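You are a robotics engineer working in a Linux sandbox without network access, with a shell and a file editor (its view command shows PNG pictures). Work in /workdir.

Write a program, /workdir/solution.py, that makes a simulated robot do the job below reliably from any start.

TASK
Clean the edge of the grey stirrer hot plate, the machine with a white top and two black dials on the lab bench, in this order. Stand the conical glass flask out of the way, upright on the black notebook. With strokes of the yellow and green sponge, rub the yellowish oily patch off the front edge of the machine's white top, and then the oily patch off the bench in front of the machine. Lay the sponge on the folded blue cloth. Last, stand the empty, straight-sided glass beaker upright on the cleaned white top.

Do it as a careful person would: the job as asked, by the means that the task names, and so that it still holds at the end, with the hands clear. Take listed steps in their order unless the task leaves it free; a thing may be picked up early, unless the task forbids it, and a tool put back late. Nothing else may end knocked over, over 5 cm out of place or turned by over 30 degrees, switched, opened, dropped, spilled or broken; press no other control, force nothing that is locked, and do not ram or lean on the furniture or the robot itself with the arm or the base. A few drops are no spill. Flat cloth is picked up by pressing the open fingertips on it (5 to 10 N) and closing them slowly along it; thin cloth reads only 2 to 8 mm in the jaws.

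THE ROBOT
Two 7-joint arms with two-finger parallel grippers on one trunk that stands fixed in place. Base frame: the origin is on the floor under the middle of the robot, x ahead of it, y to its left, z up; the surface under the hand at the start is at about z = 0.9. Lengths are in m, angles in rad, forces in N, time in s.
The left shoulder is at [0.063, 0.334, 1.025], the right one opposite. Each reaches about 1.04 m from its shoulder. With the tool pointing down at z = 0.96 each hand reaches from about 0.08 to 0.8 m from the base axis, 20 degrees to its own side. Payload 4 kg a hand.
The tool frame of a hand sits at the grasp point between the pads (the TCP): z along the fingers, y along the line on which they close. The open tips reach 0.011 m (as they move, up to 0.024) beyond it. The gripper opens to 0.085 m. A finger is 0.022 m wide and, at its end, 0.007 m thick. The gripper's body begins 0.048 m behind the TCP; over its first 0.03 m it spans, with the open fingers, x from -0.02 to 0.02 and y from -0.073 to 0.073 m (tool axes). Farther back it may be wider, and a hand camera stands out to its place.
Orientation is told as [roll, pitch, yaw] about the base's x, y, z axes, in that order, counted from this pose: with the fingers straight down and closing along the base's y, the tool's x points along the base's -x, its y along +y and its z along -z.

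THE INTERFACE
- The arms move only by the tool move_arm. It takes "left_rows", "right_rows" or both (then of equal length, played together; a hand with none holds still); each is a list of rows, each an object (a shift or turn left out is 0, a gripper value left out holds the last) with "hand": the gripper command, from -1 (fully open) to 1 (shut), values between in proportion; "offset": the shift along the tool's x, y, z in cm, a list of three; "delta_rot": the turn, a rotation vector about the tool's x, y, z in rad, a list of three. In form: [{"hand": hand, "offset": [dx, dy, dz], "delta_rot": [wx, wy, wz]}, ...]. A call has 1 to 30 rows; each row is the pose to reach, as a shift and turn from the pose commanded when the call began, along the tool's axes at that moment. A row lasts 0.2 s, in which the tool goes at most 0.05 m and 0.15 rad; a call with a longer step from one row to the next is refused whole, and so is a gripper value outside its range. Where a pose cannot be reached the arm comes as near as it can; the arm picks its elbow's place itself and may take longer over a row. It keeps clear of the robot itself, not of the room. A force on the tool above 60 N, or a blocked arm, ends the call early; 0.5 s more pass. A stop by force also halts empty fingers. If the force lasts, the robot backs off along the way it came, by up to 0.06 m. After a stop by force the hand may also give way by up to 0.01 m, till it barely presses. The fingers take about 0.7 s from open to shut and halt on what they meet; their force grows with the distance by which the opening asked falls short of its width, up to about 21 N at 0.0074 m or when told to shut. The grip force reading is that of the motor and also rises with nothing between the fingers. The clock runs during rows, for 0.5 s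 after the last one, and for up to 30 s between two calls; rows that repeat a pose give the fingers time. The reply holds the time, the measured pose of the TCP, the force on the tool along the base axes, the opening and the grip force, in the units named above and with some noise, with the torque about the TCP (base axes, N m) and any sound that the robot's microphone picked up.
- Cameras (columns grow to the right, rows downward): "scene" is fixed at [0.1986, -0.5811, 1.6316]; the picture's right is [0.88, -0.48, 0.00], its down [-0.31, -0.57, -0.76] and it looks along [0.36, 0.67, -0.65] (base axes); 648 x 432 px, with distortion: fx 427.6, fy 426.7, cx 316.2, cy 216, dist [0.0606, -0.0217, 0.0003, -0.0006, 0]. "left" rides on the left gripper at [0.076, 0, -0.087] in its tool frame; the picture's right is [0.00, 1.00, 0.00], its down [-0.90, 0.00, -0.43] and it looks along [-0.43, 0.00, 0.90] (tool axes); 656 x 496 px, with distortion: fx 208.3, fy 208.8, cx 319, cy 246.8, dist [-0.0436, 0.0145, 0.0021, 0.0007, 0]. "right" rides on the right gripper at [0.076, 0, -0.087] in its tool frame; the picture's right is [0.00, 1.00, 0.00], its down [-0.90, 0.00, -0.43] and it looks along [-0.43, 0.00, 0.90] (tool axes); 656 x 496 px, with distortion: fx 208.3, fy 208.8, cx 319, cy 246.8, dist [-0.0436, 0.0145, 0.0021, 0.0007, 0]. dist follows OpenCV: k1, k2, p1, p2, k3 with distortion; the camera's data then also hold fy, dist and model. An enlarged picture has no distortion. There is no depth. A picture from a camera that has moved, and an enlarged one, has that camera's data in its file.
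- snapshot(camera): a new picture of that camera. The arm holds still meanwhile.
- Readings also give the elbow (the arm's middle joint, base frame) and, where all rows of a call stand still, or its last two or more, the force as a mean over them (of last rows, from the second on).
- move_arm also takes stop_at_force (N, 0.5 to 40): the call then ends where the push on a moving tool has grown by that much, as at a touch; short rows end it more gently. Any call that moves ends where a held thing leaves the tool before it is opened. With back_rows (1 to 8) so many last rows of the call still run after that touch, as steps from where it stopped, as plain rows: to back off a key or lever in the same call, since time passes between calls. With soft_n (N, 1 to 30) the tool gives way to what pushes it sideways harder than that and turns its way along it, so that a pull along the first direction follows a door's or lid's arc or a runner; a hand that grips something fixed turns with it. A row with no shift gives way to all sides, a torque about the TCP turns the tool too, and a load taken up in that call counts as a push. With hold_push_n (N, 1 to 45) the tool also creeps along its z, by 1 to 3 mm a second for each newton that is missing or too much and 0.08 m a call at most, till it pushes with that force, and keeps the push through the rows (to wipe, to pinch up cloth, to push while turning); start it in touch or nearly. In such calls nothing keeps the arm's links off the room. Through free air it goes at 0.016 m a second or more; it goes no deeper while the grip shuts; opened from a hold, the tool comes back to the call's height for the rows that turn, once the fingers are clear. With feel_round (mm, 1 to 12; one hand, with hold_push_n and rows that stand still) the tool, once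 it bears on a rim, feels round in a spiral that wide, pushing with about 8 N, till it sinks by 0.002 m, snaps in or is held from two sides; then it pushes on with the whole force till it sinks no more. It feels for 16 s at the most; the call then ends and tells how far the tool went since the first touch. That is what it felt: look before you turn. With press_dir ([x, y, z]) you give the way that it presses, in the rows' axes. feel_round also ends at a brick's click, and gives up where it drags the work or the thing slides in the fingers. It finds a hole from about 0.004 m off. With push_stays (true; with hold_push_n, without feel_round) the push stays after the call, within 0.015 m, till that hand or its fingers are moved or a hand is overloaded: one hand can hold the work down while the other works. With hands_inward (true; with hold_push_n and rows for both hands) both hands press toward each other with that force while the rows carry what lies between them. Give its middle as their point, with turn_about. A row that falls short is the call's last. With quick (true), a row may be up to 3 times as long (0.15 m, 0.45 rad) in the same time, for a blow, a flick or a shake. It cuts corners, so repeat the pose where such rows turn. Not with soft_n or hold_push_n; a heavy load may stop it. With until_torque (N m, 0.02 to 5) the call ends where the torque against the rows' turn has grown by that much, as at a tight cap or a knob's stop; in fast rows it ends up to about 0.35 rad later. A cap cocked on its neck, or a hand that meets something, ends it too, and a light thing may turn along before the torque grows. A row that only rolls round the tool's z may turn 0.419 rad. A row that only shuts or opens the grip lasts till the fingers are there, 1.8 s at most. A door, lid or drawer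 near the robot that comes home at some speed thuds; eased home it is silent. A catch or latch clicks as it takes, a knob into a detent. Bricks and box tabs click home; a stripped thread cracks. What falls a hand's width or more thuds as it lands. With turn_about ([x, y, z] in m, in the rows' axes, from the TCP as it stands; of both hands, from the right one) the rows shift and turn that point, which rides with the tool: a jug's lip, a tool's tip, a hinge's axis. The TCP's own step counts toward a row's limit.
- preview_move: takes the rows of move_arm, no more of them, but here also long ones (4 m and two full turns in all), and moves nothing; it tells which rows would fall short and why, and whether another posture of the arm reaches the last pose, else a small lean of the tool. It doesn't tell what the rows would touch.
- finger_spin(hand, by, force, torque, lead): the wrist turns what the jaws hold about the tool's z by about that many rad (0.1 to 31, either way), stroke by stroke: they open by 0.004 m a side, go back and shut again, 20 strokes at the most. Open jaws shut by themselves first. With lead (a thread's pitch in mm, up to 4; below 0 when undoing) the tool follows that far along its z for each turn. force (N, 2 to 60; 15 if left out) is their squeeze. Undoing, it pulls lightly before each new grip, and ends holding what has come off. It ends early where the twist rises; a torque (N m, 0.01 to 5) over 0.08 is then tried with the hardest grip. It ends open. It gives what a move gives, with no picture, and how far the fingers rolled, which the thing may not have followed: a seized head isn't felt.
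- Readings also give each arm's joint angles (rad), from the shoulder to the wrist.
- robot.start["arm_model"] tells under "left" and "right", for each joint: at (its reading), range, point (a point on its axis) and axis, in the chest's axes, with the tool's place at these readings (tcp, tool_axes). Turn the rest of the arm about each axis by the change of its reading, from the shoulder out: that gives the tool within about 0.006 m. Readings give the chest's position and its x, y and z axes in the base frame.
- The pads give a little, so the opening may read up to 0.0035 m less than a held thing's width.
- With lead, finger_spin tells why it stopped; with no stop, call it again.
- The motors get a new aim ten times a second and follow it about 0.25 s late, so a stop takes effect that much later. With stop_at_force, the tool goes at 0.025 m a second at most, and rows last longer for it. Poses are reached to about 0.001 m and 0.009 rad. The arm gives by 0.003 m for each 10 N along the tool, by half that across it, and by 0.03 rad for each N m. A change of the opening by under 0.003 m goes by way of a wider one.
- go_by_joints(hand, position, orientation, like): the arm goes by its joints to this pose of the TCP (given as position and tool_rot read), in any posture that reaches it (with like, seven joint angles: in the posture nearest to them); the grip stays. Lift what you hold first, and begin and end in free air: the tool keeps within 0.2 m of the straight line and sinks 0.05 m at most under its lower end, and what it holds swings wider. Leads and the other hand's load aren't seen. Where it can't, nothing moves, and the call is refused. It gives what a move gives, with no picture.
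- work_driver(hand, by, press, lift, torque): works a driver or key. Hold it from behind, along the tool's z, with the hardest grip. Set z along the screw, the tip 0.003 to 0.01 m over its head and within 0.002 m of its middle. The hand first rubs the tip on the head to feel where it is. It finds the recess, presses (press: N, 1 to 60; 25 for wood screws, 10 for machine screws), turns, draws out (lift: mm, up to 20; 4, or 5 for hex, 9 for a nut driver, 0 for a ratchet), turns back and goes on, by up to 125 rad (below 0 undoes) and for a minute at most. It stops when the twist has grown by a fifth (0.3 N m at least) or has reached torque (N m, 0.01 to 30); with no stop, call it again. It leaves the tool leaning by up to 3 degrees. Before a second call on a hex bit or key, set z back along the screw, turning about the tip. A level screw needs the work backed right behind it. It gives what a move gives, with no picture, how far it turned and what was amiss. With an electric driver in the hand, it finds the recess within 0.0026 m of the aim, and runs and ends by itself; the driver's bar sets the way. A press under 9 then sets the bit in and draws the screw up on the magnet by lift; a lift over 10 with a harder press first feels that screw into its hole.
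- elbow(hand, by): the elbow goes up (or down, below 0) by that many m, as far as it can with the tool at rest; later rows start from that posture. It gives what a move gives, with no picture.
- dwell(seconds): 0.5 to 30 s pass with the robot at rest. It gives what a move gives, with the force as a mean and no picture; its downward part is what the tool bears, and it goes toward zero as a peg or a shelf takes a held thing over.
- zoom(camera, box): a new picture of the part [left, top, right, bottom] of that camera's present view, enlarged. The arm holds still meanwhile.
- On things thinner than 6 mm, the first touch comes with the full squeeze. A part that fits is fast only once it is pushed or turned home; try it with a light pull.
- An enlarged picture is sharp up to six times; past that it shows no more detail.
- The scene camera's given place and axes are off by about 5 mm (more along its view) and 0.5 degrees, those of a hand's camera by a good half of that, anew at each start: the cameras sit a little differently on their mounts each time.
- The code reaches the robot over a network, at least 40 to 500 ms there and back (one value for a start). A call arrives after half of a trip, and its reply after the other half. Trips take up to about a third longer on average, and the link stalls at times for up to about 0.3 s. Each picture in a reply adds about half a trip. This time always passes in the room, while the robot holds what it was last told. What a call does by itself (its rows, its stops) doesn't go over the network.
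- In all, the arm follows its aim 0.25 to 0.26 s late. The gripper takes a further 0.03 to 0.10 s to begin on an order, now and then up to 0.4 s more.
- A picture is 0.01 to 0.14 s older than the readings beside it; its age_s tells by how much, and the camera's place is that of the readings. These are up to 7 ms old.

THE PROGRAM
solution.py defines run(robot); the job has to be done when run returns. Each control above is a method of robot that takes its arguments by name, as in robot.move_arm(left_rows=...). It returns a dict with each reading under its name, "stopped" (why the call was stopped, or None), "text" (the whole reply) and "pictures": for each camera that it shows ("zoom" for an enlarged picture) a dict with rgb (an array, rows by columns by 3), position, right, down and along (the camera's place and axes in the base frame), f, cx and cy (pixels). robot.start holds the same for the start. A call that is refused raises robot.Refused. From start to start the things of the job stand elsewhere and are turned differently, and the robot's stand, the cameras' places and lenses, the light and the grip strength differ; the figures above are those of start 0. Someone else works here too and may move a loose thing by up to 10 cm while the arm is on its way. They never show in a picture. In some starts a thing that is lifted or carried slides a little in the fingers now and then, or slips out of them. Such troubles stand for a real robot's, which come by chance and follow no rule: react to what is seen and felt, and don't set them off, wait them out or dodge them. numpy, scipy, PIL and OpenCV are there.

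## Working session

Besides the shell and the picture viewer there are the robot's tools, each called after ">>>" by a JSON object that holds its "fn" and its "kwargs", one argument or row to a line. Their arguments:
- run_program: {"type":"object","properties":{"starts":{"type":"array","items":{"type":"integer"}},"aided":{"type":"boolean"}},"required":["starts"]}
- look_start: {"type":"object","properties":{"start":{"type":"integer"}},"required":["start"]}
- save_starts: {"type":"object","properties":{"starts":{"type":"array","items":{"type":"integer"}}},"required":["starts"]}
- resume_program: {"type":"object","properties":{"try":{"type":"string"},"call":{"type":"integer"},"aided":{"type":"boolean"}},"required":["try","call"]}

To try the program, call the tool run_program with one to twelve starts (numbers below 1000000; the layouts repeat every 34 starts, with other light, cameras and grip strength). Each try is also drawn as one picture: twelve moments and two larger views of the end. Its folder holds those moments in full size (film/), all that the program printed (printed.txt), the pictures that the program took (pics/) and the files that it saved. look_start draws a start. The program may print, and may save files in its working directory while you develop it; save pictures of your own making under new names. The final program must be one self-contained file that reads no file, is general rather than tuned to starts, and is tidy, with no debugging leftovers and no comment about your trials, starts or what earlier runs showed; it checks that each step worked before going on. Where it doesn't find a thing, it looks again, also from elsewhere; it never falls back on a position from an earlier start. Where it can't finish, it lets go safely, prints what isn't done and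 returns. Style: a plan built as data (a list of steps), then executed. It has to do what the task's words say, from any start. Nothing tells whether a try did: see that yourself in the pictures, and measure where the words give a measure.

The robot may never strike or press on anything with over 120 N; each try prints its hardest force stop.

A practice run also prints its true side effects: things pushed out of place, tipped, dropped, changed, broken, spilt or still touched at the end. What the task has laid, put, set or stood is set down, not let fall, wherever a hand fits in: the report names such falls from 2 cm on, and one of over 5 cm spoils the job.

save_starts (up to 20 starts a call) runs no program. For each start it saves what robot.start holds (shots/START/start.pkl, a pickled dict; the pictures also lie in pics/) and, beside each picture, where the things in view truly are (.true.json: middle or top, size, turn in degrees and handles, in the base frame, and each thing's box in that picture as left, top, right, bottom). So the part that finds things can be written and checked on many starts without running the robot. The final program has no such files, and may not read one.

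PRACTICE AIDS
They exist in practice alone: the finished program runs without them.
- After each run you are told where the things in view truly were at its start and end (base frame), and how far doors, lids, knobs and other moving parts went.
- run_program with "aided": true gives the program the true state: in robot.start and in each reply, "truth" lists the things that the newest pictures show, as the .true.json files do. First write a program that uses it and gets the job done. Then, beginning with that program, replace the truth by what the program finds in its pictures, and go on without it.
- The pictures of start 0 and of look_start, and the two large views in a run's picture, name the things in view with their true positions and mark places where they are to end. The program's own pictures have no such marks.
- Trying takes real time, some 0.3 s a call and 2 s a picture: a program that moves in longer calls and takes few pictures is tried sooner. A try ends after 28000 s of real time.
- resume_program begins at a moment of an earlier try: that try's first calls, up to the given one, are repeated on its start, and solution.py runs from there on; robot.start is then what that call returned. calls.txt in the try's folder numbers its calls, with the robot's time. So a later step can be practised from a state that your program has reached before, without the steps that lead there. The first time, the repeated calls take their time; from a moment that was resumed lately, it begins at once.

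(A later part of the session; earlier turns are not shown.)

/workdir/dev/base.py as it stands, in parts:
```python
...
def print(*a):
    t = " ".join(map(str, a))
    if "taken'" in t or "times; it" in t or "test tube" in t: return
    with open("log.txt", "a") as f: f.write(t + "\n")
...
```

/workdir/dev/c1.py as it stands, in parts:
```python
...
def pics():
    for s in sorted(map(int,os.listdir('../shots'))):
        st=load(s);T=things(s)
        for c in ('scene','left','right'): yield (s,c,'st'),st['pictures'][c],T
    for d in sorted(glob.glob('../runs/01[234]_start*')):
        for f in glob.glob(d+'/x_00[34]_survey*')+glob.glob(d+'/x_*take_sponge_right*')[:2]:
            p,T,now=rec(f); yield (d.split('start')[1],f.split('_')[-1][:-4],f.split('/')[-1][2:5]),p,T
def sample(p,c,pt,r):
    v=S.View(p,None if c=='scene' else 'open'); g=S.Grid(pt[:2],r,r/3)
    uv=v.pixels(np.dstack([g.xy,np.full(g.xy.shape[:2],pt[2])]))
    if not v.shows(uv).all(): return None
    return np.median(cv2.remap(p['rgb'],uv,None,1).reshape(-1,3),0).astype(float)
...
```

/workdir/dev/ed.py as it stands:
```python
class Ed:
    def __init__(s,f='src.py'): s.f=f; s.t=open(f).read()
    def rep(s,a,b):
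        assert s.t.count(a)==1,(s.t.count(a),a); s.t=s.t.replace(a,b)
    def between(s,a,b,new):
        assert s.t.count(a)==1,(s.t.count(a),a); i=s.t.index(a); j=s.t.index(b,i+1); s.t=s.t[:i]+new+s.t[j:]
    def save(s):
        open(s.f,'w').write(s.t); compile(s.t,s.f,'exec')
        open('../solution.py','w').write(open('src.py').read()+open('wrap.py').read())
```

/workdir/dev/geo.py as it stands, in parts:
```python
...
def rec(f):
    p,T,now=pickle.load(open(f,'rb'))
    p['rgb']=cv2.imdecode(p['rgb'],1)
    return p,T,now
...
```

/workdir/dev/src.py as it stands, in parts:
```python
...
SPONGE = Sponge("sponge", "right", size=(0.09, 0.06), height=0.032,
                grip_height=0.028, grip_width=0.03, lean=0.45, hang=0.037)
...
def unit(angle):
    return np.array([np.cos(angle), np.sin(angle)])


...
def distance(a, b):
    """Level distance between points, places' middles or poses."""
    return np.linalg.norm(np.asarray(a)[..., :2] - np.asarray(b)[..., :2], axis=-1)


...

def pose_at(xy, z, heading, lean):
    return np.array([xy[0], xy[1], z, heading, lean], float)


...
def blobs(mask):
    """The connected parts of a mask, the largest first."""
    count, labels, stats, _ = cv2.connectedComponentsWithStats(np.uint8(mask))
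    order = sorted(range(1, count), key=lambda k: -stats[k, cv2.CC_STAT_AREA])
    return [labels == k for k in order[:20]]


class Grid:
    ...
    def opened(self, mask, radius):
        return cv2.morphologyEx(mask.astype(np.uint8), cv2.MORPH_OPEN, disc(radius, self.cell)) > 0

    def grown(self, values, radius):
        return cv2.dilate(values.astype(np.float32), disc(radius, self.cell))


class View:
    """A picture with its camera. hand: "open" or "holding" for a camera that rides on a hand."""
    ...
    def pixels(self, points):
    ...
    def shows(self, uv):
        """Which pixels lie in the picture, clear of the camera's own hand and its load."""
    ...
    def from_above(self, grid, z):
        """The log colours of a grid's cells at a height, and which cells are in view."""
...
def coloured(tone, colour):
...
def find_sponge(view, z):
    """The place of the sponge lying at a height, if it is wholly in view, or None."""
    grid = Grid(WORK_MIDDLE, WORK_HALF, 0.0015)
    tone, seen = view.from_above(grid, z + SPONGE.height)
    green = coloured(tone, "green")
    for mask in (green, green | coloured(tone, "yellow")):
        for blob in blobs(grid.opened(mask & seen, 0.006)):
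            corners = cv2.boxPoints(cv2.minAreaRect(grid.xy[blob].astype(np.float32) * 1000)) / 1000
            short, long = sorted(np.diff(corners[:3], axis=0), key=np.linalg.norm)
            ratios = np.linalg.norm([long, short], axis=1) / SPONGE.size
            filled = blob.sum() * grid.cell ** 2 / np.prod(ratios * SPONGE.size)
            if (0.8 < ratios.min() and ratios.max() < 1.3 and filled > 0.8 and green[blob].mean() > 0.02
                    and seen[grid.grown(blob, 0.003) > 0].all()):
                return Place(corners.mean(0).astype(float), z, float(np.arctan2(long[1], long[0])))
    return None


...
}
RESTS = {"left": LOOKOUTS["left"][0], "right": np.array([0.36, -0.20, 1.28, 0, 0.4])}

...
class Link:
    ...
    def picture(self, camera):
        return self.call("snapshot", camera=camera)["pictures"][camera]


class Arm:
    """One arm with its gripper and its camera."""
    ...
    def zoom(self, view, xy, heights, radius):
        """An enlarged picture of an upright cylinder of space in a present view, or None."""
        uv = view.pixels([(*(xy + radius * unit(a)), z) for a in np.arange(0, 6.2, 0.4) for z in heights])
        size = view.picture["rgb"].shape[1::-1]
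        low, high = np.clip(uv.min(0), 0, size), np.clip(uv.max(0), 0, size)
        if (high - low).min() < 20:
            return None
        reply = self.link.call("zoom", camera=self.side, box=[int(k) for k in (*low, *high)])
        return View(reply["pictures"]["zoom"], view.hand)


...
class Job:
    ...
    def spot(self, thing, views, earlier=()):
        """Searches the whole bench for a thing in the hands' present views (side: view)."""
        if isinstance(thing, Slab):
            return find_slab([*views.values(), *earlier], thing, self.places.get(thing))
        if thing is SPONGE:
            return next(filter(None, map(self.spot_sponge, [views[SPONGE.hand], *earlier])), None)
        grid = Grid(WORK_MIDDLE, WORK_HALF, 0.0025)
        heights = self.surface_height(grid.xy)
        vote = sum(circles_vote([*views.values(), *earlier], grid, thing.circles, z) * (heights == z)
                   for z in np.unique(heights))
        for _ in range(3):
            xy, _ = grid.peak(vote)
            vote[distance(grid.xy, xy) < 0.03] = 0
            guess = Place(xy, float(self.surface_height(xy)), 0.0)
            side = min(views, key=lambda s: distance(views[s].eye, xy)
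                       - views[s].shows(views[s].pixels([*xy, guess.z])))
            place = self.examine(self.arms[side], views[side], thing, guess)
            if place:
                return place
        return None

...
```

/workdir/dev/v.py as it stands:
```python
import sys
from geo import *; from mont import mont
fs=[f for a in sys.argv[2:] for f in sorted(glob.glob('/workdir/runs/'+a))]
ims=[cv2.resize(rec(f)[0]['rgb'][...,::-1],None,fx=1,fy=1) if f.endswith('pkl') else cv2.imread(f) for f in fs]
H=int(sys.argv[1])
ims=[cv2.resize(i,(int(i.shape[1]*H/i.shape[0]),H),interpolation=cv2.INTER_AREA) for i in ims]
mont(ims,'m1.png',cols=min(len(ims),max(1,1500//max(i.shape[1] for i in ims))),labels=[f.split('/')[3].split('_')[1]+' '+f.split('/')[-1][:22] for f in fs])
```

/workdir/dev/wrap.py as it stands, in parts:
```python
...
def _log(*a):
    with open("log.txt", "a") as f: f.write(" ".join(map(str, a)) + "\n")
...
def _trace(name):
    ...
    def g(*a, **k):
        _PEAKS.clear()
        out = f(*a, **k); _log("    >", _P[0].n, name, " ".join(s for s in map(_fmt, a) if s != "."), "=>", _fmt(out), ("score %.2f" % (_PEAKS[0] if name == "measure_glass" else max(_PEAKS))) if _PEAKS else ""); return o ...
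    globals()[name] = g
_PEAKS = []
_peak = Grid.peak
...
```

```bash
cd /workdir/dev; cat > p2.py <<'E'
from ed import Ed
e=Ed()
e.rep('''    """A picture with its camera. hand: "open" or "holding" for a camera that rides on a hand."""

    def __init__(self, picture, hand=None):
        self.picture, self.hand = picture, hand
''','''    """A picture with its camera. hand: "open" or "holding" for a camera that rides on a hand."""

    def __init__(self, picture, hand=None, cast=None):
        self.picture, self.hand = picture, hand
        self.cast = colour_cast(picture["rgb"]) if cast is None else cast
''')
e.rep('''class Grid:
''','''def colour_cast(rgb):
    """A camera's gain on each colour, given that most of the lab is grey."""
    samples = cv2.resize(rgb, None, fx=0.25, fy=0.25, interpolation=cv2.INTER_AREA).reshape(-1, 3)
    samples = samples[(samples.min(1) > 30) & (samples.max(1) < 245)]
    return np.median(samples / samples.mean(1, keepdims=True), 0) if len(samples) else np.ones(3)


class Grid:
''')
e.rep('''        rgb = self.picture["rgb"].astype(np.float32)
''','''        rgb = (self.picture["rgb"] / self.cast).astype(np.float32)
''')
e.rep('View(reply["pictures"]["zoom"], view.hand)','View(reply["pictures"]["zoom"], view.hand, view.cast)')
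e.rep('(green - red > 0.25) & (green - blue > 0.2)','(green - red > 0.19) & (green - blue > 0.15)')
e.save()
E
python3 p2.py; cat > c2.py <<'E'
from c1 import *
R={'top':[],'nb':[],'lcd':[],'bench':[]}
for key,p,T in pics():
    if 'stirrer plate stir dial' not in T: continue
    q=T['stirrer plate stir dial']['pivot']; o=np.array([q[0]+0.146,q[1]+0.045,1.0]); cast=S.colour_cast(p['rgb'])
    for k,c,r in (('top',o+[0,0,0],0.075),('nb',np.array(T['notebook']['centre'])+[0,0,.007] if 'notebook' in T else None,0.05),('lcd',o+[-0.205,0.28,-0.05],0.004),('bench',o+[-0.29,-0.07,-0.1],0.02)):
        if c is None: continue
        a=sample(p,key[1],c,r)
        if a is not None: u=np.log(a/cast+15); R[k].append((*(a/cast),u[1]-u[0],u[1]-u[2]))
for k,v in R.items(): print(k,len(v)); print(np.percentile(v,[0,2,10,50,90,98,100],axis=0).T[[1,3,4]])
# held sponge
A=[]
for f in sorted(glob.glob('../runs/01[234]_start*/x_*look_with_sponge_right.pkl')):
    p,T,now=rec(f); v=S.View(p,'holding')
    class L: readings=now
    pose=S.Arm(L,'right').pose
    g=S.Grid(pose,0.08,0.001); tone,_=v.from_above(g,pose[2]+0.004); ahead=(g.xy-pose[:2])@S.unit(pose[3])
    parts=S.blobs(g.opened(S.coloured(tone,'green')&(ahead>0.01),0.003))
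    m=(S.distance(g.xy,pose[:2]+0.03*S.unit(pose[3]))<0.008)
    A.append((parts[0].sum(),1000*ahead[parts[0]].max(),np.median(tone[m][:,1]-tone[m][:,0]),np.median(tone[m][:,1]-tone[m][:,2]),1000*now['right_grip_width'],now['right_grasp_force']))
print(len(A));print(np.percentile(A,[0,2,10,50,90,98,100],axis=0).T)
E
python3 c2.py
```

```text
top 99
[[135.3  144.88 150.69 180.62 210.94 231.14 252.  ]
 [ -0.02  -0.02  -0.02  -0.01  -0.01  -0.     0.  ]
 [  0.01   0.01   0.01   0.02   0.03   0.03   0.04]]
nb 198
[[ 44.1   48.92  52.91  77.    98.2  118.45 134.  ]
 [ -0.05  -0.05  -0.04  -0.03  -0.02  -0.01   0.01]
 [ -0.01   0.     0.01   0.03   0.04   0.05   0.09]]
lcd 181
[[ 62.46  69.3   81.72 107.76 147.2  161.52 187.91]
 [ -0.02   0.01   0.05   0.07   0.08   0.08   0.09]
 [ -0.01   0.01   0.05   0.07   0.08   0.09   0.1 ]]
bench 205
[[ 33.07  35.29  37.88  49.36 114.26 165.13 190.27]
 [ -0.04  -0.03  -0.02   0.01   0.03   0.03   0.38]
 [ -0.03  -0.03  -0.02  -0.01   0.02   0.03   0.29]]Traceback (most recent call last):
  File "/workdir/dev/c2.py", line 16, in <module>
    pose=S.Arm(L,'right').pose
         ^^^^^^^^^^^^^^^^^^^^^
  File "/workdir/dev/src.py", line 493, in pose
    position = self.link.readings[self.side + "_position"]
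               ~~~~~~~~~~~~~~~~~~^^^^^^^^^^^^^^^^^^^^^^^^^
KeyError: 'right_position'
```

```bash
cd /workdir/dev; python3 - <<'E'
from ed import Ed
e=Ed()
e.rep('(green > np.log(140)) if colour == "white" else (green < np.log(150))','(green > np.log(125)) if colour == "white" else (green < np.log(165))')
e.save()
E
cat > c2.py <<'E'
from c1 import *
import re
A=[]
for d in sorted(glob.glob('../runs/01[234]_start*')):
  for l in open(d+'/log.txt'):
    m=re.search(r'> (\d+) sponge_sits_well (\[.*\])',l)
    if not m: continue
    p,T,now=rec(glob.glob(d+'/x_%03d_*'%int(m[1]))[0]); v=S.View(p,'holding'); pose=np.array(eval(m[2]))
    g=S.Grid(pose,0.08,0.001); tone,_=v.from_above(g,pose[2]+0.004); ahead=(g.xy-pose[:2])@S.unit(pose[3])
    parts=S.blobs(g.opened(S.coloured(tone,'green')&(ahead>0.01),0.003))
    m=(S.distance(g.xy,pose[:2]+0.03*S.unit(pose[3]))<0.008)
    A.append((parts[0].sum(),1000*ahead[parts[0]].max(),np.median(tone[m][:,1]-tone[m][:,0]),np.median(tone[m][:,1]-tone[m][:,2])))
print(len(A));print(np.percentile(A,[0,2,10,50,90,98,100],axis=0).T)
# lying sponge
bad=[];n=0;err=[]
for f in sorted(glob.glob('../runs/01[234]_start*/x_*_right.pkl')):
    if not any(k in f for k in ('take_sponge','survey','lay_sponge','review','locate')): continue
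    if 'start11' in f and '013' in f or (('start20' in f and int(f.split('/')[-1][2:5])>60) or ('start23' in f and int(f.split('/')[-1][2:5])>215)): continue
    p,T,now=rec(f); c=np.array(T['sponge']['centre'])
    if c[2]>0.94: continue
    v=S.View(p,'open'); z=round(c[2]-0.016,2)
    if not v.shows(v.pixels([c+[a,b,0.016] for a in (-.04,.04) for b in (-.04,.04)])).all(): continue
    r=S.find_sponge(v,z); n+=1
    if r is None or S.distance(r.xy,c)>0.01: bad.append((f[8:],r))
    else: err.append(S.distance(r.xy,c))
print(n,np.percentile(err,[50,90,100])*1000); [print(b) for b in bad]
E
python3 c2.py
```

```text
165
[[1354.   1369.24 1524.4  1650.   1844.8  2075.44 2105.  ]
 [  47.51   47.78   48.98   50.97   53.42   54.59   55.31]
 [   0.34    0.34    0.35    0.37    0.39    0.4     0.41]
 [   0.28    0.28    0.29    0.3     0.31    0.32    0.32]]
131 [2.8  5.3  9.05]
('012_start5/x_004_survey_right.pkl', None)
('012_start5/x_008_locate_right.pkl', None)
('012_start5/x_010_locate_right.pkl', None)
('012_start5/x_050_locate_right.pkl', None)
('012_start5/x_051_take_sponge_right.pkl', None)
('012_start5/x_052_take_sponge_right.pkl', None)
('012_start5/x_053_take_sponge_right.pkl', None)
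('012_start5/x_054_take_sponge_right.pkl', None)
('012_start9/x_015_locate_right.pkl', None)
('012_start9/x_074_locate_right.pkl', None)
('013_start5/x_004_survey_right.pkl', None)
```

```bash
cd /workdir/dev; python3 v.py 370 '012_start5/x_052*' '012_start9/x_015*' '013_start5/x_004*' '014_start22/x_19[0-9]_review*' '014_start11/x_19[0-9]_review_right*'
```

```text
(no output)
```

View /workdir/dev/m1.png

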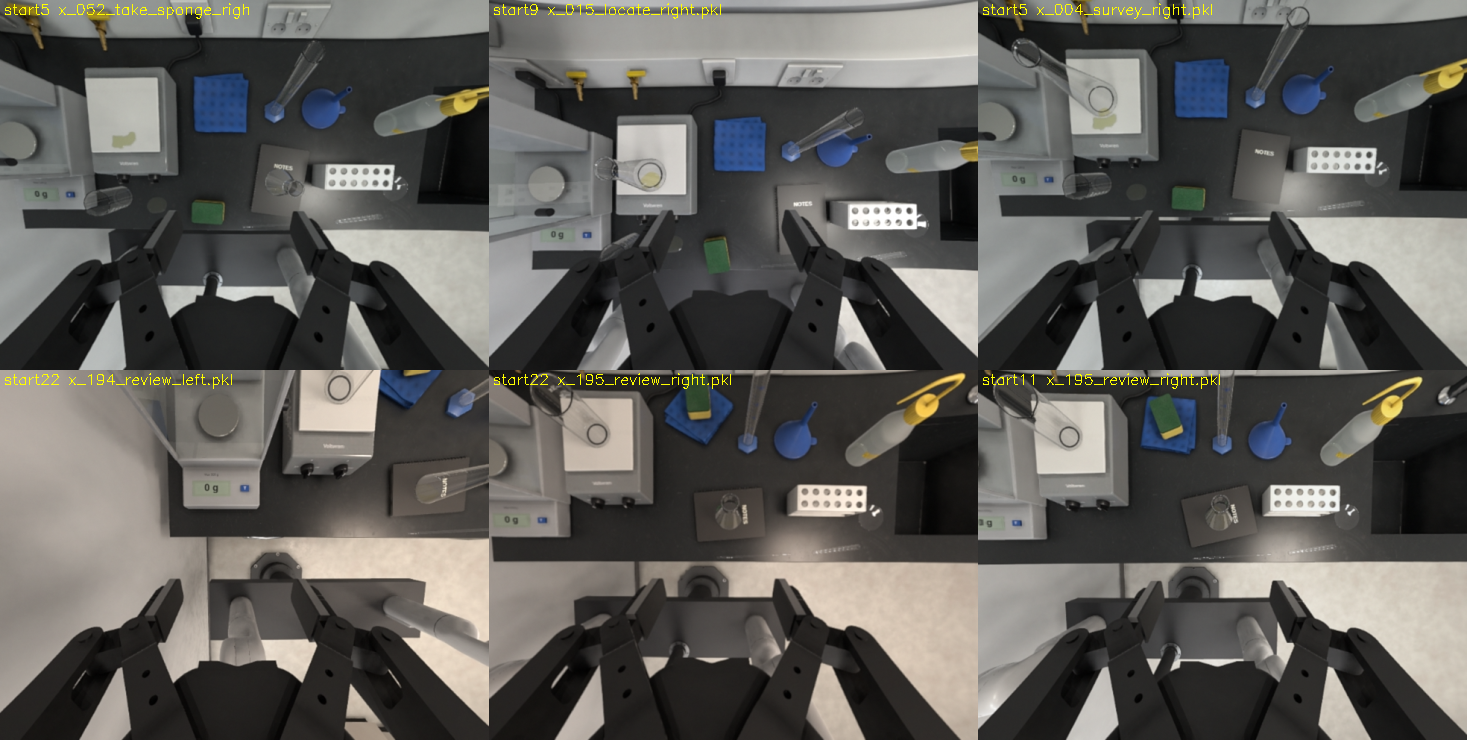

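```bash
cd /workdir/dev; cat > c3.py <<'E'
from c1 import *
for pat in ('012_start5/x_052*','012_start9/x_015*','013_start5/x_004*'):
    p,T,now=rec(glob.glob('../runs/'+pat)[0]); v=S.View(p,'open')
    grid = S.Grid(S.WORK_MIDDLE, S.WORK_HALF, 0.0015)
    tone, seen = v.from_above(grid, 0.932); green=S.coloured(tone,'green')
    for mask in (green, green | S.coloured(tone, "yellow")):
        for blob in S.blobs(grid.opened(mask & seen, 0.006))[:2]:
            corners = cv2.boxPoints(cv2.minAreaRect(grid.xy[blob].astype(np.float32) * 1000)) / 1000
            short, long = sorted(np.diff(corners[:3], axis=0), key=np.linalg.norm)
            ratios = np.linalg.norm([long, short], axis=1) / S.SPONGE.size
            print(pat,corners.mean(0),ratios,blob.sum() * grid.cell ** 2 / np.prod(ratios * S.SPONGE.size),seen[grid.grown(blob, 0.003) > 0].all(),T['sponge'])
E
python3 c3.py | cut -c1-260
```

```text
012_start5/x_052* [ 0.31 -0.02] [1.02 1.1 ] 0.9545569747673145 False {'name': 'sponge', 'centre': [0.314, -0.02, 0.916], 'corners': [[0.281, -0.063, 0.903], [0.341, -0.066, 0.917], [0.347, 0.023, 0.929], [0.287, 0.027, 0.903]], 'top_z': 0.932}
012_start5/x_052* [ 0.31 -0.02] [1.02 1.1 ] 0.9545569747673145 False {'name': 'sponge', 'centre': [0.314, -0.02, 0.916], 'corners': [[0.281, -0.063, 0.903], [0.341, -0.066, 0.917], [0.347, 0.023, 0.929], [0.287, 0.027, 0.903]], 'top_z': 0.932}
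012_start5/x_052* [0.85 0.44] [0.83 0.81] 0.5824145905044447 True {'name': 'sponge', 'centre': [0.314, -0.02, 0.916], 'corners': [[0.281, -0.063, 0.903], [0.341, -0.066, 0.917], [0.347, 0.023, 0.929], [0.287, 0.027, 0.903]], 'top_z': 0.932}
012_start9/x_015* [0.31 0.01] [1.02 1.06] 0.9385189085872361 False {'name': 'sponge', 'centre': [0.305, 0.01, 0.916], 'corners': [[0.256, 0.033, 0.903], [0.265, -0.027, 0.903], [0.354, -0.013, 0.917], [0.345, 0.047, 0.903]], 'top_z': 0.932}
012_start9/x_015* [0.31 0.01] [1.02 1.06] 0.9334960731174536 False {'name': 'sponge', 'centre': [0.305, 0.01, 0.916], 'corners': [[0.256, 0.033, 0.903], [0.265, -0.027, 0.903], [0.354, -0.013, 0.917], [0.345, 0.047, 0.903]], 'top_z': 0.932}
012_start9/x_015* [0.84 0.43] [0.68 0.58] 0.7412511089102631 True {'name': 'sponge', 'centre': [0.305, 0.01, 0.916], 'corners': [[0.256, 0.033, 0.903], [0.265, -0.027, 0.903], [0.354, -0.013, 0.917], [0.345, 0.047, 0.903]], 'top_z': 0.932}
013_start5/x_004* [ 0.31 -0.02] [1.08 1.11] 0.9548782792593156 False {'name': 'sponge', 'centre': [0.314, -0.02, 0.916], 'corners': [[0.281, -0.063, 0.903], [0.341, -0.066, 0.917], [0.347, 0.023, 0.929], [0.287, 0.027, 0.903]], 'top_z': 0.932}
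013_start5/x_004* [ 0.31 -0.02] [1.08 1.11] 0.9548782792593156 False {'name': 'sponge', 'centre': [0.314, -0.02, 0.916], 'corners': [[0.281, -0.063, 0.903], [0.341, -0.066, 0.917], [0.347, 0.023, 0.929], [0.287, 0.027, 0.903]], 'top_z': 0.932}
013_start5/x_004* [0.84 0.26] [0.43 0.37] 0.8205128807059756 False {'name': 'sponge', 'centre': [0.314, -0.02, 0.916], 'corners': [[0.281, -0.063, 0.903], [0.341, -0.066, 0.917], [0.347, 0.023, 0.929], [0.287, 0.027, 0.903]], 'top_z': 0.932}
```

```bash
cd /workdir/dev; python3 - <<'E'
from ed import Ed
e=Ed()
e.rep('''            if (0.8 < ratios.min() and ratios.max() < 1.3 and filled > 0.8 and green[blob].mean() > 0.02
                    and seen[grid.grown(blob, 0.003) > 0].all()):
''','''            if 0.85 < ratios.min() and ratios.max() < 1.3 and filled > 0.8 and green[blob].mean() > 0.02:
''')
e.rep('"""The place of the sponge lying at a height, if it is wholly in view, or None."""','"""The place of the sponge lying at a height, or None."""')
e.rep('np.array([0.36, -0.20, 1.28, 0, 0.4])','np.array([0.38, -0.20, 1.28, 0, 0.55])')
e.rep('''            side = min(views, key=lambda s: distance(views[s].eye, xy)
                       - views[s].shows(views[s].pixels([*xy, guess.z])))
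''','''            outline = round_outline(xy, (guess.z, guess.z + thing.circles[0][0]), thing.circles[0][1])
            side = min(views, key=lambda s: distance(views[s].eye, xy)
                       - views[s].shows(views[s].pixels(outline)).mean())
''')
e.rep('''        uv = view.pixels([(*(xy + radius * unit(a)), z) for a in np.arange(0, 6.2, 0.4) for z in heights])
''','''        uv = view.pixels(round_outline(xy, heights, radius))
''')
e.rep('''def pose_at(''','''def round_outline(xy, heights, radius):
    """Points on level circles round one upright axis."""
    return [(*(xy + radius * unit(angle)), z) for angle in np.arange(0, 6.2, 0.4) for z in heights]


def pose_at(''')
e.save()
w=Ed('wrap.py')
w.rep('''        out = f(*a, **k); _log(''','''        out = f(*a, **k)
        if name == "find_sponge" and out is None and a[1] > 0.9: return out
        _log(''')
w.save()
E
rm -rf ../runs/00[1-8]_*/x_*.pkl
```

```text
(no output)
```

>>> {"fn": "run_program", "kwargs": {
  "starts": [20,23,34,35,36,37,38,39],
  "aided": true
}}

```text
start 20: the program ran to its end; ended at 446 s after 215 calls; force stops 0; side effects: none; picture: runs/016_start20/film.png
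truly, at the start (base frame, m): conical flask middle [0.551, 0.156, 1.072], turned -171.0 degrees; notebook middle [0.42, -0.21, 0.906], turned 90.0 degrees; sponge middle [0.299, -0.014, 0.916]; folded cleaning cloth middle [0.666, -0.055, 0.91], turned 96.0 degrees; lab beaker middle [0.347, 0.26, 0.947], turned 157.0 degrees; plate top [0.578, 0.17, 1.0], turned -90.0 degrees; lab balance side door middle [0.518, 0.339, 1.091], slid to 0.0 (shut 0.0, open 0.108); stirrer plate heat dial middle [0.421, 0.215, 0.95], turned to 270.0 degrees (shut 270.0, open 0.0); stirrer plate stir dial middle [0.421, 0.125, 0.95], turned to 0.0 degrees (shut 0.0, open 180.0); lab balance tare button middle [0.373, 0.378, 0.951], slid to -0.0 (shut 0.0, open 0.002); stirrer plate middle [0.563, 0.17, 0.95], turned -90.0 degrees; measuring cylinder middle [0.618, -0.22, 1.025], turned -90.0 degrees; stirring rod middle [0.268, -0.25, 0.903], turned -87.0 degrees; balance pan middle [0.518, 0.44, 0.993], turned 90.0 degrees; lab balance middle [0.493, 0.44, 1.055], turned -90.0 degrees
truly, at the end (base frame, m): conical flask middle [0.419, -0.206, 0.985], turned 163.0 degrees; notebook middle [0.42, -0.21, 0.906], turned 90.0 degrees; sponge middle [0.656, -0.055, 0.936]; folded cleaning cloth middle [0.666, -0.055, 0.91], turned 96.0 degrees; lab beaker middle [0.577, 0.17, 1.047], turned 153.0 degrees; plate top [0.578, 0.17, 1.0], turned -90.0 degrees; lab balance side door middle [0.518, 0.339, 1.091], slid to 0.0 (shut 0.0, open 0.108); lab balance tare button middle [0.373, 0.378, 0.951], slid to -0.0 (shut 0.0, open 0.002); balance pan middle [0.518, 0.44, 0.993], turned 90.0 degrees; stirrer plate heat dial middle [0.421, 0.215, 0.95], turned to 270.0 degrees (shut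 270.0, open 0.0); lab balance middle [0.493, 0.44, 1.055], turned -90.0 degrees; measuring cylinder middle [0.618, -0.22, 1.025], turned -90.0 degrees; stirring rod middle [0.268, -0.25, 0.903], turned -87.0 degrees; stirrer plate stir dial middle [0.421, 0.125, 0.95], turned to 0.0 degrees (shut 0.0, open 180.0); test tube rack middle [0.428, -0.44, 0.937], turned -90.0 degrees; test tube middle [0.817, -0.201, 1.299], turned 158.0 degrees
truly, parts that move: lab balance side door slides from 0 (shut) to 108 (open) mm: 0 at the start, 0 to 0 on the way, 0 at the end; stirrer plate heat dial turns from 270 (shut) to 0 (open) degrees: 270 at the start, 270 to 270 on the way, 270 at the end; stirrer plate stir dial turns from 0 (shut) to 180 (open) degrees: 0 at the start, 0 to 0 on the way, 0 at the end; lab balance tare button slides from 0 (shut) to 2 (open) mm: -0 at the start, -0 to -0 on the way, -0 at the end; right lab bench gas tap turns from 0 (shut) to 88 (open) degrees: 0 at the start, 0 to 0 on the way, 0 at the end; top lab bench drawer slides from 0 (shut) to 525 (open) mm: 0 at the start, 0 to 0 on the way, 0 at the end; socket switch turns from -7 (shut) to 7 (open) degrees: -7 at the start, -7 to -7 on the way, -7 at the end; second socket switch turns from -7 (shut) to 7 (open) degrees: 7 at the start, 7 to 7 on the way, 7 at the end
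All steps are done.

start 23: the program ran to its end; ended at 512 s after 268 calls; force stops 0; side effects: none; picture: runs/016_start23/film.png
truly, at the start (base frame, m): conical flask middle [0.673, 0.162, 1.072], turned 84.0 degrees; notebook middle [0.52, -0.21, 0.906], turned 90.0 degrees; sponge middle [0.455, 0.019, 0.916]; folded cleaning cloth middle [0.793, -0.057, 0.91], turned -113.0 degrees; lab beaker middle [0.458, 0.264, 0.947], turned -81.0 degrees; plate top [0.678, 0.17, 1.0], turned -90.0 degrees; stirring rod middle [0.368, -0.25, 0.903], turned -87.0 degrees; stirrer plate heat dial middle [0.521, 0.215, 0.95], turned to 270.0 degrees (shut 270.0, open 0.0); stirrer plate stir dial middle [0.521, 0.125, 0.95], turned to 0.0 degrees (shut 0.0, open 180.0); lab balance side door middle [0.618, 0.339, 1.091], slid to 0.0 (shut 0.0, open 0.108); lab balance tare button middle [0.473, 0.378, 0.951], slid to -0.0 (shut 0.0, open 0.002); measuring cylinder middle [0.718, -0.22, 1.025], turned -90.0 degrees; balance pan middle [0.618, 0.44, 0.993], turned 90.0 degrees
truly, at the end (base frame, m): conical flask middle [0.522, -0.202, 0.985], turned 62.0 degrees; notebook middle [0.52, -0.21, 0.906], turned 90.0 degrees; sponge middle [0.786, -0.059, 0.936]; folded cleaning cloth middle [0.793, -0.057, 0.91], turned -113.0 degrees; lab beaker middle [0.681, 0.171, 1.047], turned -69.0 degrees; plate top [0.678, 0.17, 1.0], turned -90.0 degrees; lab balance tare button middle [0.473, 0.378, 0.951], slid to -0.0 (shut 0.0, open 0.002); lab balance side door middle [0.618, 0.339, 1.091], slid to 0.0 (shut 0.0, open 0.108); stirring rod middle [0.368, -0.25, 0.903], turned -87.0 degrees; stirrer plate heat dial middle [0.521, 0.215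, 0.95], turned to 270.0 degrees (shut 270.0, open 0.0); balance pan middle [0.618, 0.44, 0.993], turned 90.0 degrees; lab balance middle [0.593, 0.44, 1.055], turned -90.0 degrees; stirrer plate stir dial middle [0.521, 0.125, 0.95], turned to 0.0 degrees (shut 0.0, open 180.0); measuring cylinder middle [0.718, -0.22, 1.025], turned -90.0 degrees; test tube rack middle [0.528, -0.44, 0.937], turned -90.0 degrees
truly, parts that move: stirrer plate heat dial turns from 270 (shut) to 0 (open) degrees: 270 at the start, 270 to 270 on the way, 270 at the end; stirrer plate stir dial turns from 0 (shut) to 180 (open) degrees: 0 at the start, 0 to 0 on the way, 0 at the end; lab balance side door slides from 0 (shut) to 108 (open) mm: 0 at the start, 0 to 0 on the way, 0 at the end; lab balance tare button slides from 0 (shut) to 2 (open) mm: -0 at the start, -0 to -0 on the way, -0 at the end; right lab bench gas tap turns from 0 (shut) to 88 (open) degrees: 0 at the start, 0 to 0 on the way, 0 at the end; top lab bench drawer slides from 0 (shut) to 525 (open) mm: 0 at the start, 0 to 0 on the way, 0 at the end; second lab bench drawer slides from 0 (shut) to 525 (open) mm: 0 at the start, 0 to 0 on the way, 0 at the end; socket switch turns from -7 (shut) to 7 (open) degrees: -7 at the start, -7 to -7 on the way, -7 at the end
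All steps are done.

start 34: the program ran to its end; ended at 432 s after 247 calls; force stops 0; side effects: none; picture: runs/016_start34/film.png
truly, at the start (base frame, m): conical flask middle [0.596, 0.156, 1.072], turned 4.0 degrees; notebook middle [0.47, -0.21, 0.906], turned 90.0 degrees; sponge middle [0.401, 0.008, 0.916]; folded cleaning cloth middle [0.69, -0.06, 0.91], turned 90.0 degrees; lab beaker middle [0.34, 0.346, 0.947], turned 90.0 degrees; stirrer plate heat dial middle [0.471, 0.215, 0.95], turned to 270.0 degrees (shut 270.0, open 0.0); lab balance side door middle [0.568, 0.339, 1.091], slid to 0.0 (shut 0.0, open 0.108); stirrer plate stir dial middle [0.471, 0.125, 0.95], turned to 0.0 degrees (shut 0.0, open 180.0); lab balance tare button middle [0.423, 0.378, 0.951], slid to -0.0 (shut 0.0, open 0.002); stirring rod middle [0.318, -0.25, 0.903], turned -87.0 degrees; measuring cylinder middle [0.668, -0.22, 1.025], turned -90.0 degrees; stirrer plate middle [0.612, 0.17, 0.95], turned -90.0 degrees; balance pan middle [0.568, 0.44, 0.993], turned 90.0 degrees; lab balance middle [0.543, 0.44, 1.055], turned -90.0 degrees
truly, at the end (base frame, m): conical flask middle [0.466, -0.203, 0.985], turned -21.0 degrees; notebook middle [0.47, -0.21, 0.906], turned 90.0 degrees; sponge middle [0.673, -0.052, 0.936]; folded cleaning cloth middle [0.69, -0.06, 0.91], turned 90.0 degrees; lab beaker middle [0.34, 0.346, 0.947], turned 90.0 degrees; plate top [0.628, 0.17, 1.0], turned -90.0 degrees; lab balance side door middle [0.568, 0.339, 1.091], slid to 0.0 (shut 0.0, open 0.108); lab balance tare button middle [0.423, 0.378, 0.951], slid to -0.0 (shut 0.0, open 0.002); stirrer plate heat dial middle [0.471, 0.215,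 0.95], turned to 270.0 degrees (shut 270.0, open 0.0); stirring rod middle [0.318, -0.25, 0.903], turned -87.0 degrees; balance pan middle [0.568, 0.44, 0.993], turned 90.0 degrees; lab balance middle [0.543, 0.44, 1.055], turned -90.0 degrees; measuring cylinder middle [0.668, -0.22, 1.025], turned -90.0 degrees; stirrer plate stir dial middle [0.471, 0.125, 0.95], turned to 0.0 degrees (shut 0.0, open 180.0); test tube rack middle [0.478, -0.44, 0.937], turned -90.0 degrees
truly, parts that move: stirrer plate heat dial turns from 270 (shut) to 0 (open) degrees: 270 at the start, 270 to 270 on the way, 270 at the end; lab balance side door slides from 0 (shut) to 108 (open) mm: 0 at the start, 0 to 0 on the way, 0 at the end; stirrer plate stir dial turns from 0 (shut) to 180 (open) degrees: 0 at the start, 0 to 0 on the way, 0 at the end; lab balance tare button slides from 0 (shut) to 2 (open) mm: -0 at the start, -0 to -0 on the way, -0 at the end; right lab bench gas tap turns from 0 (shut) to 88 (open) degrees: 0 at the start, 0 to 0 on the way, 0 at the end; top lab bench drawer slides from 0 (shut) to 525 (open) mm: 0 at the start, 0 to 0 on the way, 0 at the end; second lab bench drawer slides from 0 (shut) to 525 (open) mm: 0 at the start, 0 to 0 on the way, 0 at the end; socket switch turns from -7 (shut) to 7 (open) degrees: -7 at the start, -7 to -7 on the way, -7 at the end
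Could not see that the flask and the sponge stay put: the left hand is in the way.
Could not see that the flask and the sponge stay put: the left hand is in the way.
Could not see that the flask and the sponge stay put: the left hand is in the way.
Could not see that the flask and the sponge stay put: the left hand is in the way.
Could not see that the flask and the sponge stay put: the left hand is in the way.
Not done: see that the flask and the sponge stay put; stand the beaker on the white top; see that all stays put with the hands clear.

start 35: the program ran to its end; ended at 488 s after 232 calls; force stops 0; side effects: none; picture: runs/016_start35/film.png
truly, at the start (base frame, m): conical flask middle [0.608, 0.07, 1.072], turned 90.0 degrees; notebook middle [0.44, -0.306, 0.906], turned -171.0 degrees; sponge middle [0.516, -0.117, 0.916]; folded cleaning cloth middle [0.69, -0.16, 0.91], turned 90.0 degrees; lab beaker middle [0.336, 0.161, 0.947], turned -16.0 degrees; plate top [0.628, 0.07, 1.0], turned -90.0 degrees; lab balance side door middle [0.568, 0.239, 1.091], slid to 0.0 (shut 0.0, open 0.108); stirrer plate heat dial middle [0.471, 0.115, 0.95], turned to 270.0 degrees (shut 270.0, open 0.0); lab balance tare button middle [0.423, 0.278, 0.951], slid to -0.0 (shut 0.0, open 0.002); stirrer plate stir dial middle [0.471, 0.025, 0.95], turned to 0.0 degrees (shut 0.0, open 180.0); stirring rod middle [0.318, -0.35, 0.903], turned -87.0 degrees; balance pan middle [0.568, 0.34, 0.993], turned 90.0 degrees; stirrer plate middle [0.613, 0.07, 0.95], turned -90.0 degrees; lab balance middle [0.543, 0.34, 1.055], turned -90.0 degrees; measuring cylinder middle [0.668, -0.32, 1.025], turned -90.0 degrees
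truly, at the end (base frame, m): conical flask middle [0.44, -0.304, 0.985], turned 58.0 degrees; notebook middle [0.44, -0.306, 0.906], turned -171.0 degrees; sponge middle [0.675, -0.162, 0.936]; folded cleaning cloth middle [0.69, -0.16, 0.91], turned 90.0 degrees; lab beaker middle [0.623, 0.071, 1.047], turned -10.0 degrees; plate top [0.628, 0.07, 1.0], turned -90.0 degrees; lab balance side door middle [0.568, 0.239, 1.091], slid to 0.0 (shut 0.0, open 0.108); lab balance tare button middle [0.423, 0.278, 0.951], slid to -0.0 (shut 0.0, open 0.002); balance pan middle [0.568, 0.34, 0.993], turned 90.0 degrees; lab balance middle [0.543, 0.34, 1.055], turned -90.0 degrees; stirrer plate stir dial middle [0.471, 0.025, 0.95], turned to 0.0 degrees (shut 0.0, open 180.0); stirring rod middle [0.318, -0.35, 0.903], turned -87.0 degrees; measuring cylinder middle [0.668, -0.32, 1.025], turned -90.0 degrees; stirrer plate heat dial middle [0.471, 0.115, 0.95], turned to 270.0 degrees (shut 270.0, open 0.0)
truly, parts that move: lab balance side door slides from 0 (shut) to 108 (open) mm: 0 at the start, 0 to 0 on the way, 0 at the end; stirrer plate heat dial turns from 270 (shut) to 0 (open) degrees: 270 at the start, 270 to 270 on the way, 270 at the end; lab balance tare button slides from 0 (shut) to 2 (open) mm: -0 at the start, -0 to -0 on the way, -0 at the end; stirrer plate stir dial turns from 0 (shut) to 180 (open) degrees: 0 at the start, 0 to 0 on the way, 0 at the end; right lab bench gas tap turns from 0 (shut) to 88 (open) degrees: 0 at the start, 0 to 0 on the way, 0 at the end; top lab bench drawer slides from 0 (shut) to 525 (open) mm: 0 at the start, 0 to 0 on the way, 0 at the end; second lab bench drawer slides from 0 (shut) to 525 (open) mm: 0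 at the start, 0 to 0 on the way, 0 at the end; socket switch turns from -7 (shut) to 7 (open) degrees: -7 at the start, -7 to -7 on the way, -7 at the end
All steps are done.

start 36: the program ran to its end; ended at 397 s after 215 calls; force stops 0; side effects: none; picture: runs/016_start36/film.png
truly, at the start (base frame, m): conical flask middle [0.545, 0.107, 1.072], turned -120.0 degrees; notebook middle [0.424, -0.219, 0.906], turned 12.0 degrees; sponge middle [0.357, -0.007, 0.916]; folded cleaning cloth middle [0.711, -0.096, 0.915], turned 89.0 degrees; lab beaker middle [0.342, 0.217, 0.947], turned -110.0 degrees; lab balance side door middle [0.518, 0.289, 1.091], slid to 0.0 (shut 0.0, open 0.108); stirrer plate heat dial middle [0.421, 0.165, 0.95], turned to 270.0 degrees (shut 270.0, open 0.0); lab balance tare button middle [0.373, 0.328, 0.951], slid to -0.0 (shut 0.0, open 0.002); stirrer plate stir dial middle [0.421, 0.075, 0.95], turned to 0.0 degrees (shut 0.0, open 180.0); balance pan middle [0.518, 0.39, 0.993], turned 90.0 degrees; stirrer plate middle [0.563, 0.12, 0.95], turned -90.0 degrees; lab balance middle [0.493, 0.39, 1.055], turned -90.0 degrees; measuring cylinder middle [0.618, -0.27, 1.025], turned -90.0 degrees; stirring rod middle [0.268, -0.3, 0.903], turned -87.0 degrees
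truly, at the end (base frame, m): conical flask middle [0.427, -0.221, 0.985], turned -145.0 degrees; notebook middle [0.424, -0.219, 0.906], turned 12.0 degrees; sponge middle [0.691, -0.099, 0.936]; folded cleaning cloth middle [0.711, -0.096, 0.915], turned 89.0 degrees; lab beaker middle [0.581, 0.118, 1.047], turned -70.0 degrees; plate top [0.578, 0.12, 1.0], turned -90.0 degrees; lab balance side door middle [0.518, 0.289, 1.091], slid to 0.0 (shut 0.0, open 0.108); lab balance tare button middle [0.373, 0.328, 0.951], slid to -0.0 (shut 0.0, open 0.002); balance pan middle [0.518, 0.39, 0.993], turned 90.0 degrees; lab balance middle [0.493, 0.39, 1.055], turned -90.0 degrees; measuring cylinder middle [0.618, -0.27, 1.025], turned -90.0 degrees; stirrer plate heat dial middle [0.421, 0.165, 0.95], turned to 270.0 degrees (shut 270.0, open 0.0); stirring rod middle [0.268, -0.3, 0.903], turned -87.0 degrees; stirrer plate stir dial middle [0.421, 0.075, 0.95], turned to 0.0 degrees (shut 0.0, open 180.0); test tube middle [0.817, -0.221, 1.299], turned 158.0 degrees; test tube middle [0.817, -0.251, 1.299], turned 158.0 degrees
truly, parts that move: lab balance side door slides from 0 (shut) to 108 (open) mm: 0 at the start, 0 to 0 on the way, 0 at the end; stirrer plate heat dial turns from 270 (shut) to 0 (open) degrees: 270 at the start, 270 to 270 on the way, 270 at the end; lab balance tare button slides from 0 (shut) to 2 (open) mm: -0 at the start, -0 to -0 on the way, -0 at the end; stirrer plate stir dial turns from 0 (shut) to 180 (open) degrees: 0 at the start, 0 to 0 on the way, 0 at the end; right lab bench gas tap turns from 0 (shut) to 88 (open) degrees: 0 at the start, 0 to 0 on the way, 0 at the end; top lab bench drawer slides from 0 (shut) to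 525 (open) mm: 0 at the start, 0 to 0 on the way, 0 at the end; second lab bench drawer slides from 0 (shut) to 525 (open) mm: 0 at the start, 0 to 0 on the way, 0 at the end; socket switch turns from -7 (shut) to 7 (open) degrees: -7 at the start, -7 to -7 on the way, -7 at the end
All steps are done.

start 37: the program ran to its end; ended at 315 s after 180 calls; force stops 0; side effects: none; picture: runs/016_start37/film.png
truly, at the start (base frame, m): conical flask middle [0.619, 0.167, 1.072], turned 144.0 degrees; notebook middle [0.47, -0.21, 0.906], turned 90.0 degrees; sponge middle [0.557, -0.006, 0.916]; folded cleaning cloth middle [0.748, -0.047, 0.91], turned -85.0 degrees; lab beaker middle [0.34, 0.346, 0.947], turned 90.0 degrees; plate top [0.628, 0.17, 1.0], turned -90.0 degrees; stirrer plate heat dial middle [0.471, 0.215, 0.95], turned to 270.0 degrees (shut 270.0, open 0.0); stirrer plate stir dial middle [0.471, 0.125, 0.95], turned to 0.0 degrees (shut 0.0, open 180.0); lab balance side door middle [0.568, 0.339, 1.091], slid to 0.0 (shut 0.0, open 0.108); lab balance tare button middle [0.423, 0.378, 0.951], slid to -0.0 (shut 0.0, open 0.002); stirring rod middle [0.318, -0.25, 0.903], turned -87.0 degrees; stirrer plate middle [0.613, 0.17, 0.95], turned -90.0 degrees; measuring cylinder middle [0.668, -0.22, 1.025], turned -90.0 degrees; balance pan middle [0.568, 0.44, 0.993], turned 90.0 degrees; lab balance middle [0.543, 0.44, 1.055], turned -90.0 degrees
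truly, at the end (base frame, m): conical flask middle [0.469, -0.21, 0.985], turned 119.0 degrees; notebook middle [0.47, -0.21, 0.906], turned 90.0 degrees; sponge middle [0.746, -0.05, 0.936]; folded cleaning cloth middle [0.748, -0.047, 0.91], turned -85.0 degrees; lab beaker middle [0.627, 0.169, 1.047], turned 30.0 degrees; plate top [0.628, 0.17, 1.0], turned -90.0 degrees; lab balance side door middle [0.568, 0.339, 1.091], slid to 0.0 (shut 0.0, open 0.108); lab balance tare button middle [0.423, 0.378, 0.951], slid to -0.0 (shut 0.0, open 0.002); stirrer plate heat dial middle [0.471, 0.215, 0.95], turned to 270.0 degrees (shut 270.0, open 0.0); stirring rod middle [0.318, -0.25, 0.903], turned -87.0 degrees; balance pan middle [0.568, 0.44, 0.993], turned 90.0 degrees; lab balance middle [0.543, 0.44, 1.055], turned -90.0 degrees; measuring cylinder middle [0.668, -0.22, 1.025], turned -90.0 degrees; stirrer plate stir dial middle [0.471, 0.125, 0.95], turned to 0.0 degrees (shut 0.0, open 180.0); test tube rack middle [0.478, -0.44, 0.937], turned -90.0 degrees
truly, parts that move: stirrer plate heat dial turns from 270 (shut) to 0 (open) degrees: 270 at the start, 270 to 270 on the way, 270 at the end; stirrer plate stir dial turns from 0 (shut) to 180 (open) degrees: 0 at the start, 0 to 0 on the way, 0 at the end; lab balance side door slides from 0 (shut) to 108 (open) mm: 0 at the start, 0 to 0 on the way, 0 at the end; lab balance tare button slides from 0 (shut) to 2 (open) mm: -0 at the start, -0 to -0 on the way, -0 at the end; right lab bench gas tap turns from 0 (shut) to 88 (open) degrees: 0 at the start, 0 to 0 on the way, 0 at the end; second socket switch turns from -7 (shut) to 7 (open) degrees: 7 at the start, 7 to 7 on the way, 7 at the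 end; top lab bench drawer slides from 0 (shut) to 525 (open) mm: 0 at the start, 0 to 0 on the way, 0 at the end; second lab bench drawer slides from 0 (shut) to 525 (open) mm: 0 at the start, 0 to 0 on the way, 0 at the end
All steps are done.

start 38: the program ran to its end; ended at 351 s after 193 calls; force stops 0; side effects: none; picture: runs/016_start38/film.png
truly, at the start (base frame, m): conical flask middle [0.597, 0.121, 1.072], turned -146.0 degrees; notebook middle [0.47, -0.26, 0.906], turned 90.0 degrees; sponge middle [0.441, -0.068, 0.916]; folded cleaning cloth middle [0.69, -0.11, 0.91], turned 90.0 degrees; lab beaker middle [0.342, 0.202, 0.947], turned -172.0 degrees; plate top [0.628, 0.12, 1.0], turned -90.0 degrees; stirrer plate heat dial middle [0.471, 0.165, 0.95], turned to 270.0 degrees (shut 270.0, open 0.0); lab balance side door middle [0.568, 0.289, 1.091], slid to 0.0 (shut 0.0, open 0.108); stirrer plate stir dial middle [0.471, 0.075, 0.95], turned to 0.0 degrees (shut 0.0, open 180.0); lab balance tare button middle [0.423, 0.328, 0.951], slid to -0.0 (shut 0.0, open 0.002); stirring rod middle [0.318, -0.3, 0.903], turned -87.0 degrees; stirrer plate middle [0.613, 0.12, 0.95], turned -90.0 degrees; balance pan middle [0.568, 0.39, 0.993], turned 90.0 degrees; measuring cylinder middle [0.668, -0.27, 1.025], turned -90.0 degrees; lab balance middle [0.543, 0.39, 1.055], turned -90.0 degrees
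truly, at the end (base frame, m): conical flask middle [0.468, -0.255, 0.985], turned 177.0 degrees; notebook middle [0.47, -0.26, 0.906], turned 90.0 degrees; sponge middle [0.676, -0.111, 0.936]; folded cleaning cloth middle [0.69, -0.11, 0.91], turned 90.0 degrees; lab beaker middle [0.629, 0.121, 1.047], turned -168.0 degrees; plate top [0.628, 0.12, 1.0], turned -90.0 degrees; lab balance side door middle [0.568, 0.289, 1.091], slid to 0.0 (shut 0.0, open 0.108); lab balance tare button middle [0.423, 0.328, 0.951], slid to -0.0 (shut 0.0, open 0.002); balance pan middle [0.568, 0.39, 0.993], turned 90.0 degrees; stirring rod middle [0.318, -0.3, 0.903], turned -87.0 degrees; lab balance middle [0.543, 0.39, 1.055], turned -90.0 degrees; stirrer plate heat dial middle [0.471, 0.165, 0.95], turned to 270.0 degrees (shut 270.0, open 0.0); measuring cylinder middle [0.668, -0.27, 1.025], turned -90.0 degrees; stirrer plate stir dial middle [0.471, 0.075, 0.95], turned to 0.0 degrees (shut 0.0, open 180.0)
truly, parts that move: stirrer plate heat dial turns from 270 (shut) to 0 (open) degrees: 270 at the start, 270 to 270 on the way, 270 at the end; lab balance side door slides from 0 (shut) to 108 (open) mm: 0 at the start, 0 to 0 on the way, 0 at the end; stirrer plate stir dial turns from 0 (shut) to 180 (open) degrees: 0 at the start, 0 to 0 on the way, 0 at the end; lab balance tare button slides from 0 (shut) to 2 (open) mm: -0 at the start, -0 to -0 on the way, -0 at the end; right lab bench gas tap turns from 0 (shut) to 88 (open) degrees: 0 at the start, 0 to 0 on the way, 0 at the end; top lab bench drawer slides from 0 (shut) to 525 (open) mm: 0 at the start, 0 to 0 on the way, 0 at the end; second lab bench drawer slides from 0 (shut) to 525 (open) mm: 0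 at the start, 0 to 0 on the way, 0 at the end; socket switch turns from -7 (shut) to 7 (open) degrees: -7 at the start, -7 to -7 on the way, -7 at the end
All steps are done.

start 39: the program ran to its end; ended at 399 s after 230 calls; force stops 0; side effects: none; picture: runs/016_start39/film.png
truly, at the start (base frame, m): conical flask middle [0.572, 0.177, 1.072], turned -5.0 degrees; notebook middle [0.408, -0.238, 0.906], turned -98.0 degrees; sponge middle [0.314, -0.02, 0.916]; folded cleaning cloth middle [0.64, -0.06, 0.91], turned 90.0 degrees; lab beaker middle [0.356, 0.262, 0.947], turned -49.0 degrees; plate top [0.578, 0.17, 1.0], turned -90.0 degrees; stirrer plate heat dial middle [0.421, 0.215, 0.95], turned to 270.0 degrees (shut 270.0, open 0.0); lab balance side door middle [0.518, 0.339, 1.091], slid to 0.0 (shut 0.0, open 0.108); stirrer plate stir dial middle [0.421, 0.125, 0.95], turned to 0.0 degrees (shut 0.0, open 180.0); lab balance tare button middle [0.373, 0.378, 0.951], slid to -0.0 (shut 0.0, open 0.002); stirrer plate middle [0.563, 0.17, 0.95], turned -90.0 degrees; stirring rod middle [0.268, -0.25, 0.903], turned -87.0 degrees; measuring cylinder middle [0.618, -0.22, 1.025], turned -90.0 degrees; balance pan middle [0.518, 0.44, 0.993], turned 90.0 degrees; lab balance middle [0.493, 0.44, 1.055], turned -90.0 degrees; test tube rack middle [0.428, -0.44, 0.937], turned -90.0 degrees
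truly, at the end (base frame, m): conical flask middle [0.407, -0.232, 0.985], turned -35.0 degrees; notebook middle [0.408, -0.238, 0.906], turned -98.0 degrees; sponge middle [0.626, -0.052, 0.936]; folded cleaning cloth middle [0.64, -0.059, 0.91], turned 89.0 degrees; lab beaker middle [0.573, 0.171, 1.047], turned -44.0 degrees; plate top [0.578, 0.17, 1.0], turned -90.0 degrees; lab balance side door middle [0.518, 0.339, 1.091], slid to 0.0 (shut 0.0, open 0.108); lab balance tare button middle [0.373, 0.378, 0.951], slid to -0.0 (shut 0.0, open 0.002); balance pan middle [0.518, 0.44, 0.993], turned 90.0 degrees; stirrer plate heat dial middle [0.421, 0.215, 0.95], turned to 270.0 degrees (shut 270.0, open 0.0); lab balance middle [0.493, 0.44, 1.055], turned -90.0 degrees; measuring cylinder middle [0.618, -0.22, 1.025], turned -90.0 degrees; stirring rod middle [0.268, -0.25, 0.903], turned -87.0 degrees; stirrer plate stir dial middle [0.421, 0.125, 0.95], turned to 0.0 degrees (shut 0.0, open 180.0); test tube rack middle [0.428, -0.44, 0.937], turned -90.0 degrees; test tube middle [0.817, -0.201, 1.299], turned 158.0 degrees
truly, parts that move: stirrer plate heat dial turns from 270 (shut) to 0 (open) degrees: 270 at the start, 270 to 270 on the way, 270 at the end; lab balance side door slides from 0 (shut) to 108 (open) mm: 0 at the start, 0 to 0 on the way, 0 at the end; stirrer plate stir dial turns from 0 (shut) to 180 (open) degrees: 0 at the start, 0 to 0 on the way, 0 at the end; lab balance tare button slides from 0 (shut) to 2 (open) mm: -0 at the start, -0 to -0 on the way, -0 at the end; right lab bench gas tap turns from 0 (shut) to 88 (open) degrees: 0 at the start, 0 to 0 on the way, 0 at the end; socket switch turns from -7 (shut) to 7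 (open) degrees: -7 at the start, -7 to -7 on the way, -7 at the end; second socket switch turns from -7 (shut) to 7 (open) degrees: 7 at the start, 7 to 7 on the way, 7 at the end
Could not see that the flask and the sponge stay put: the sponge had to be put back on the blue cloth.
All steps are done.
```

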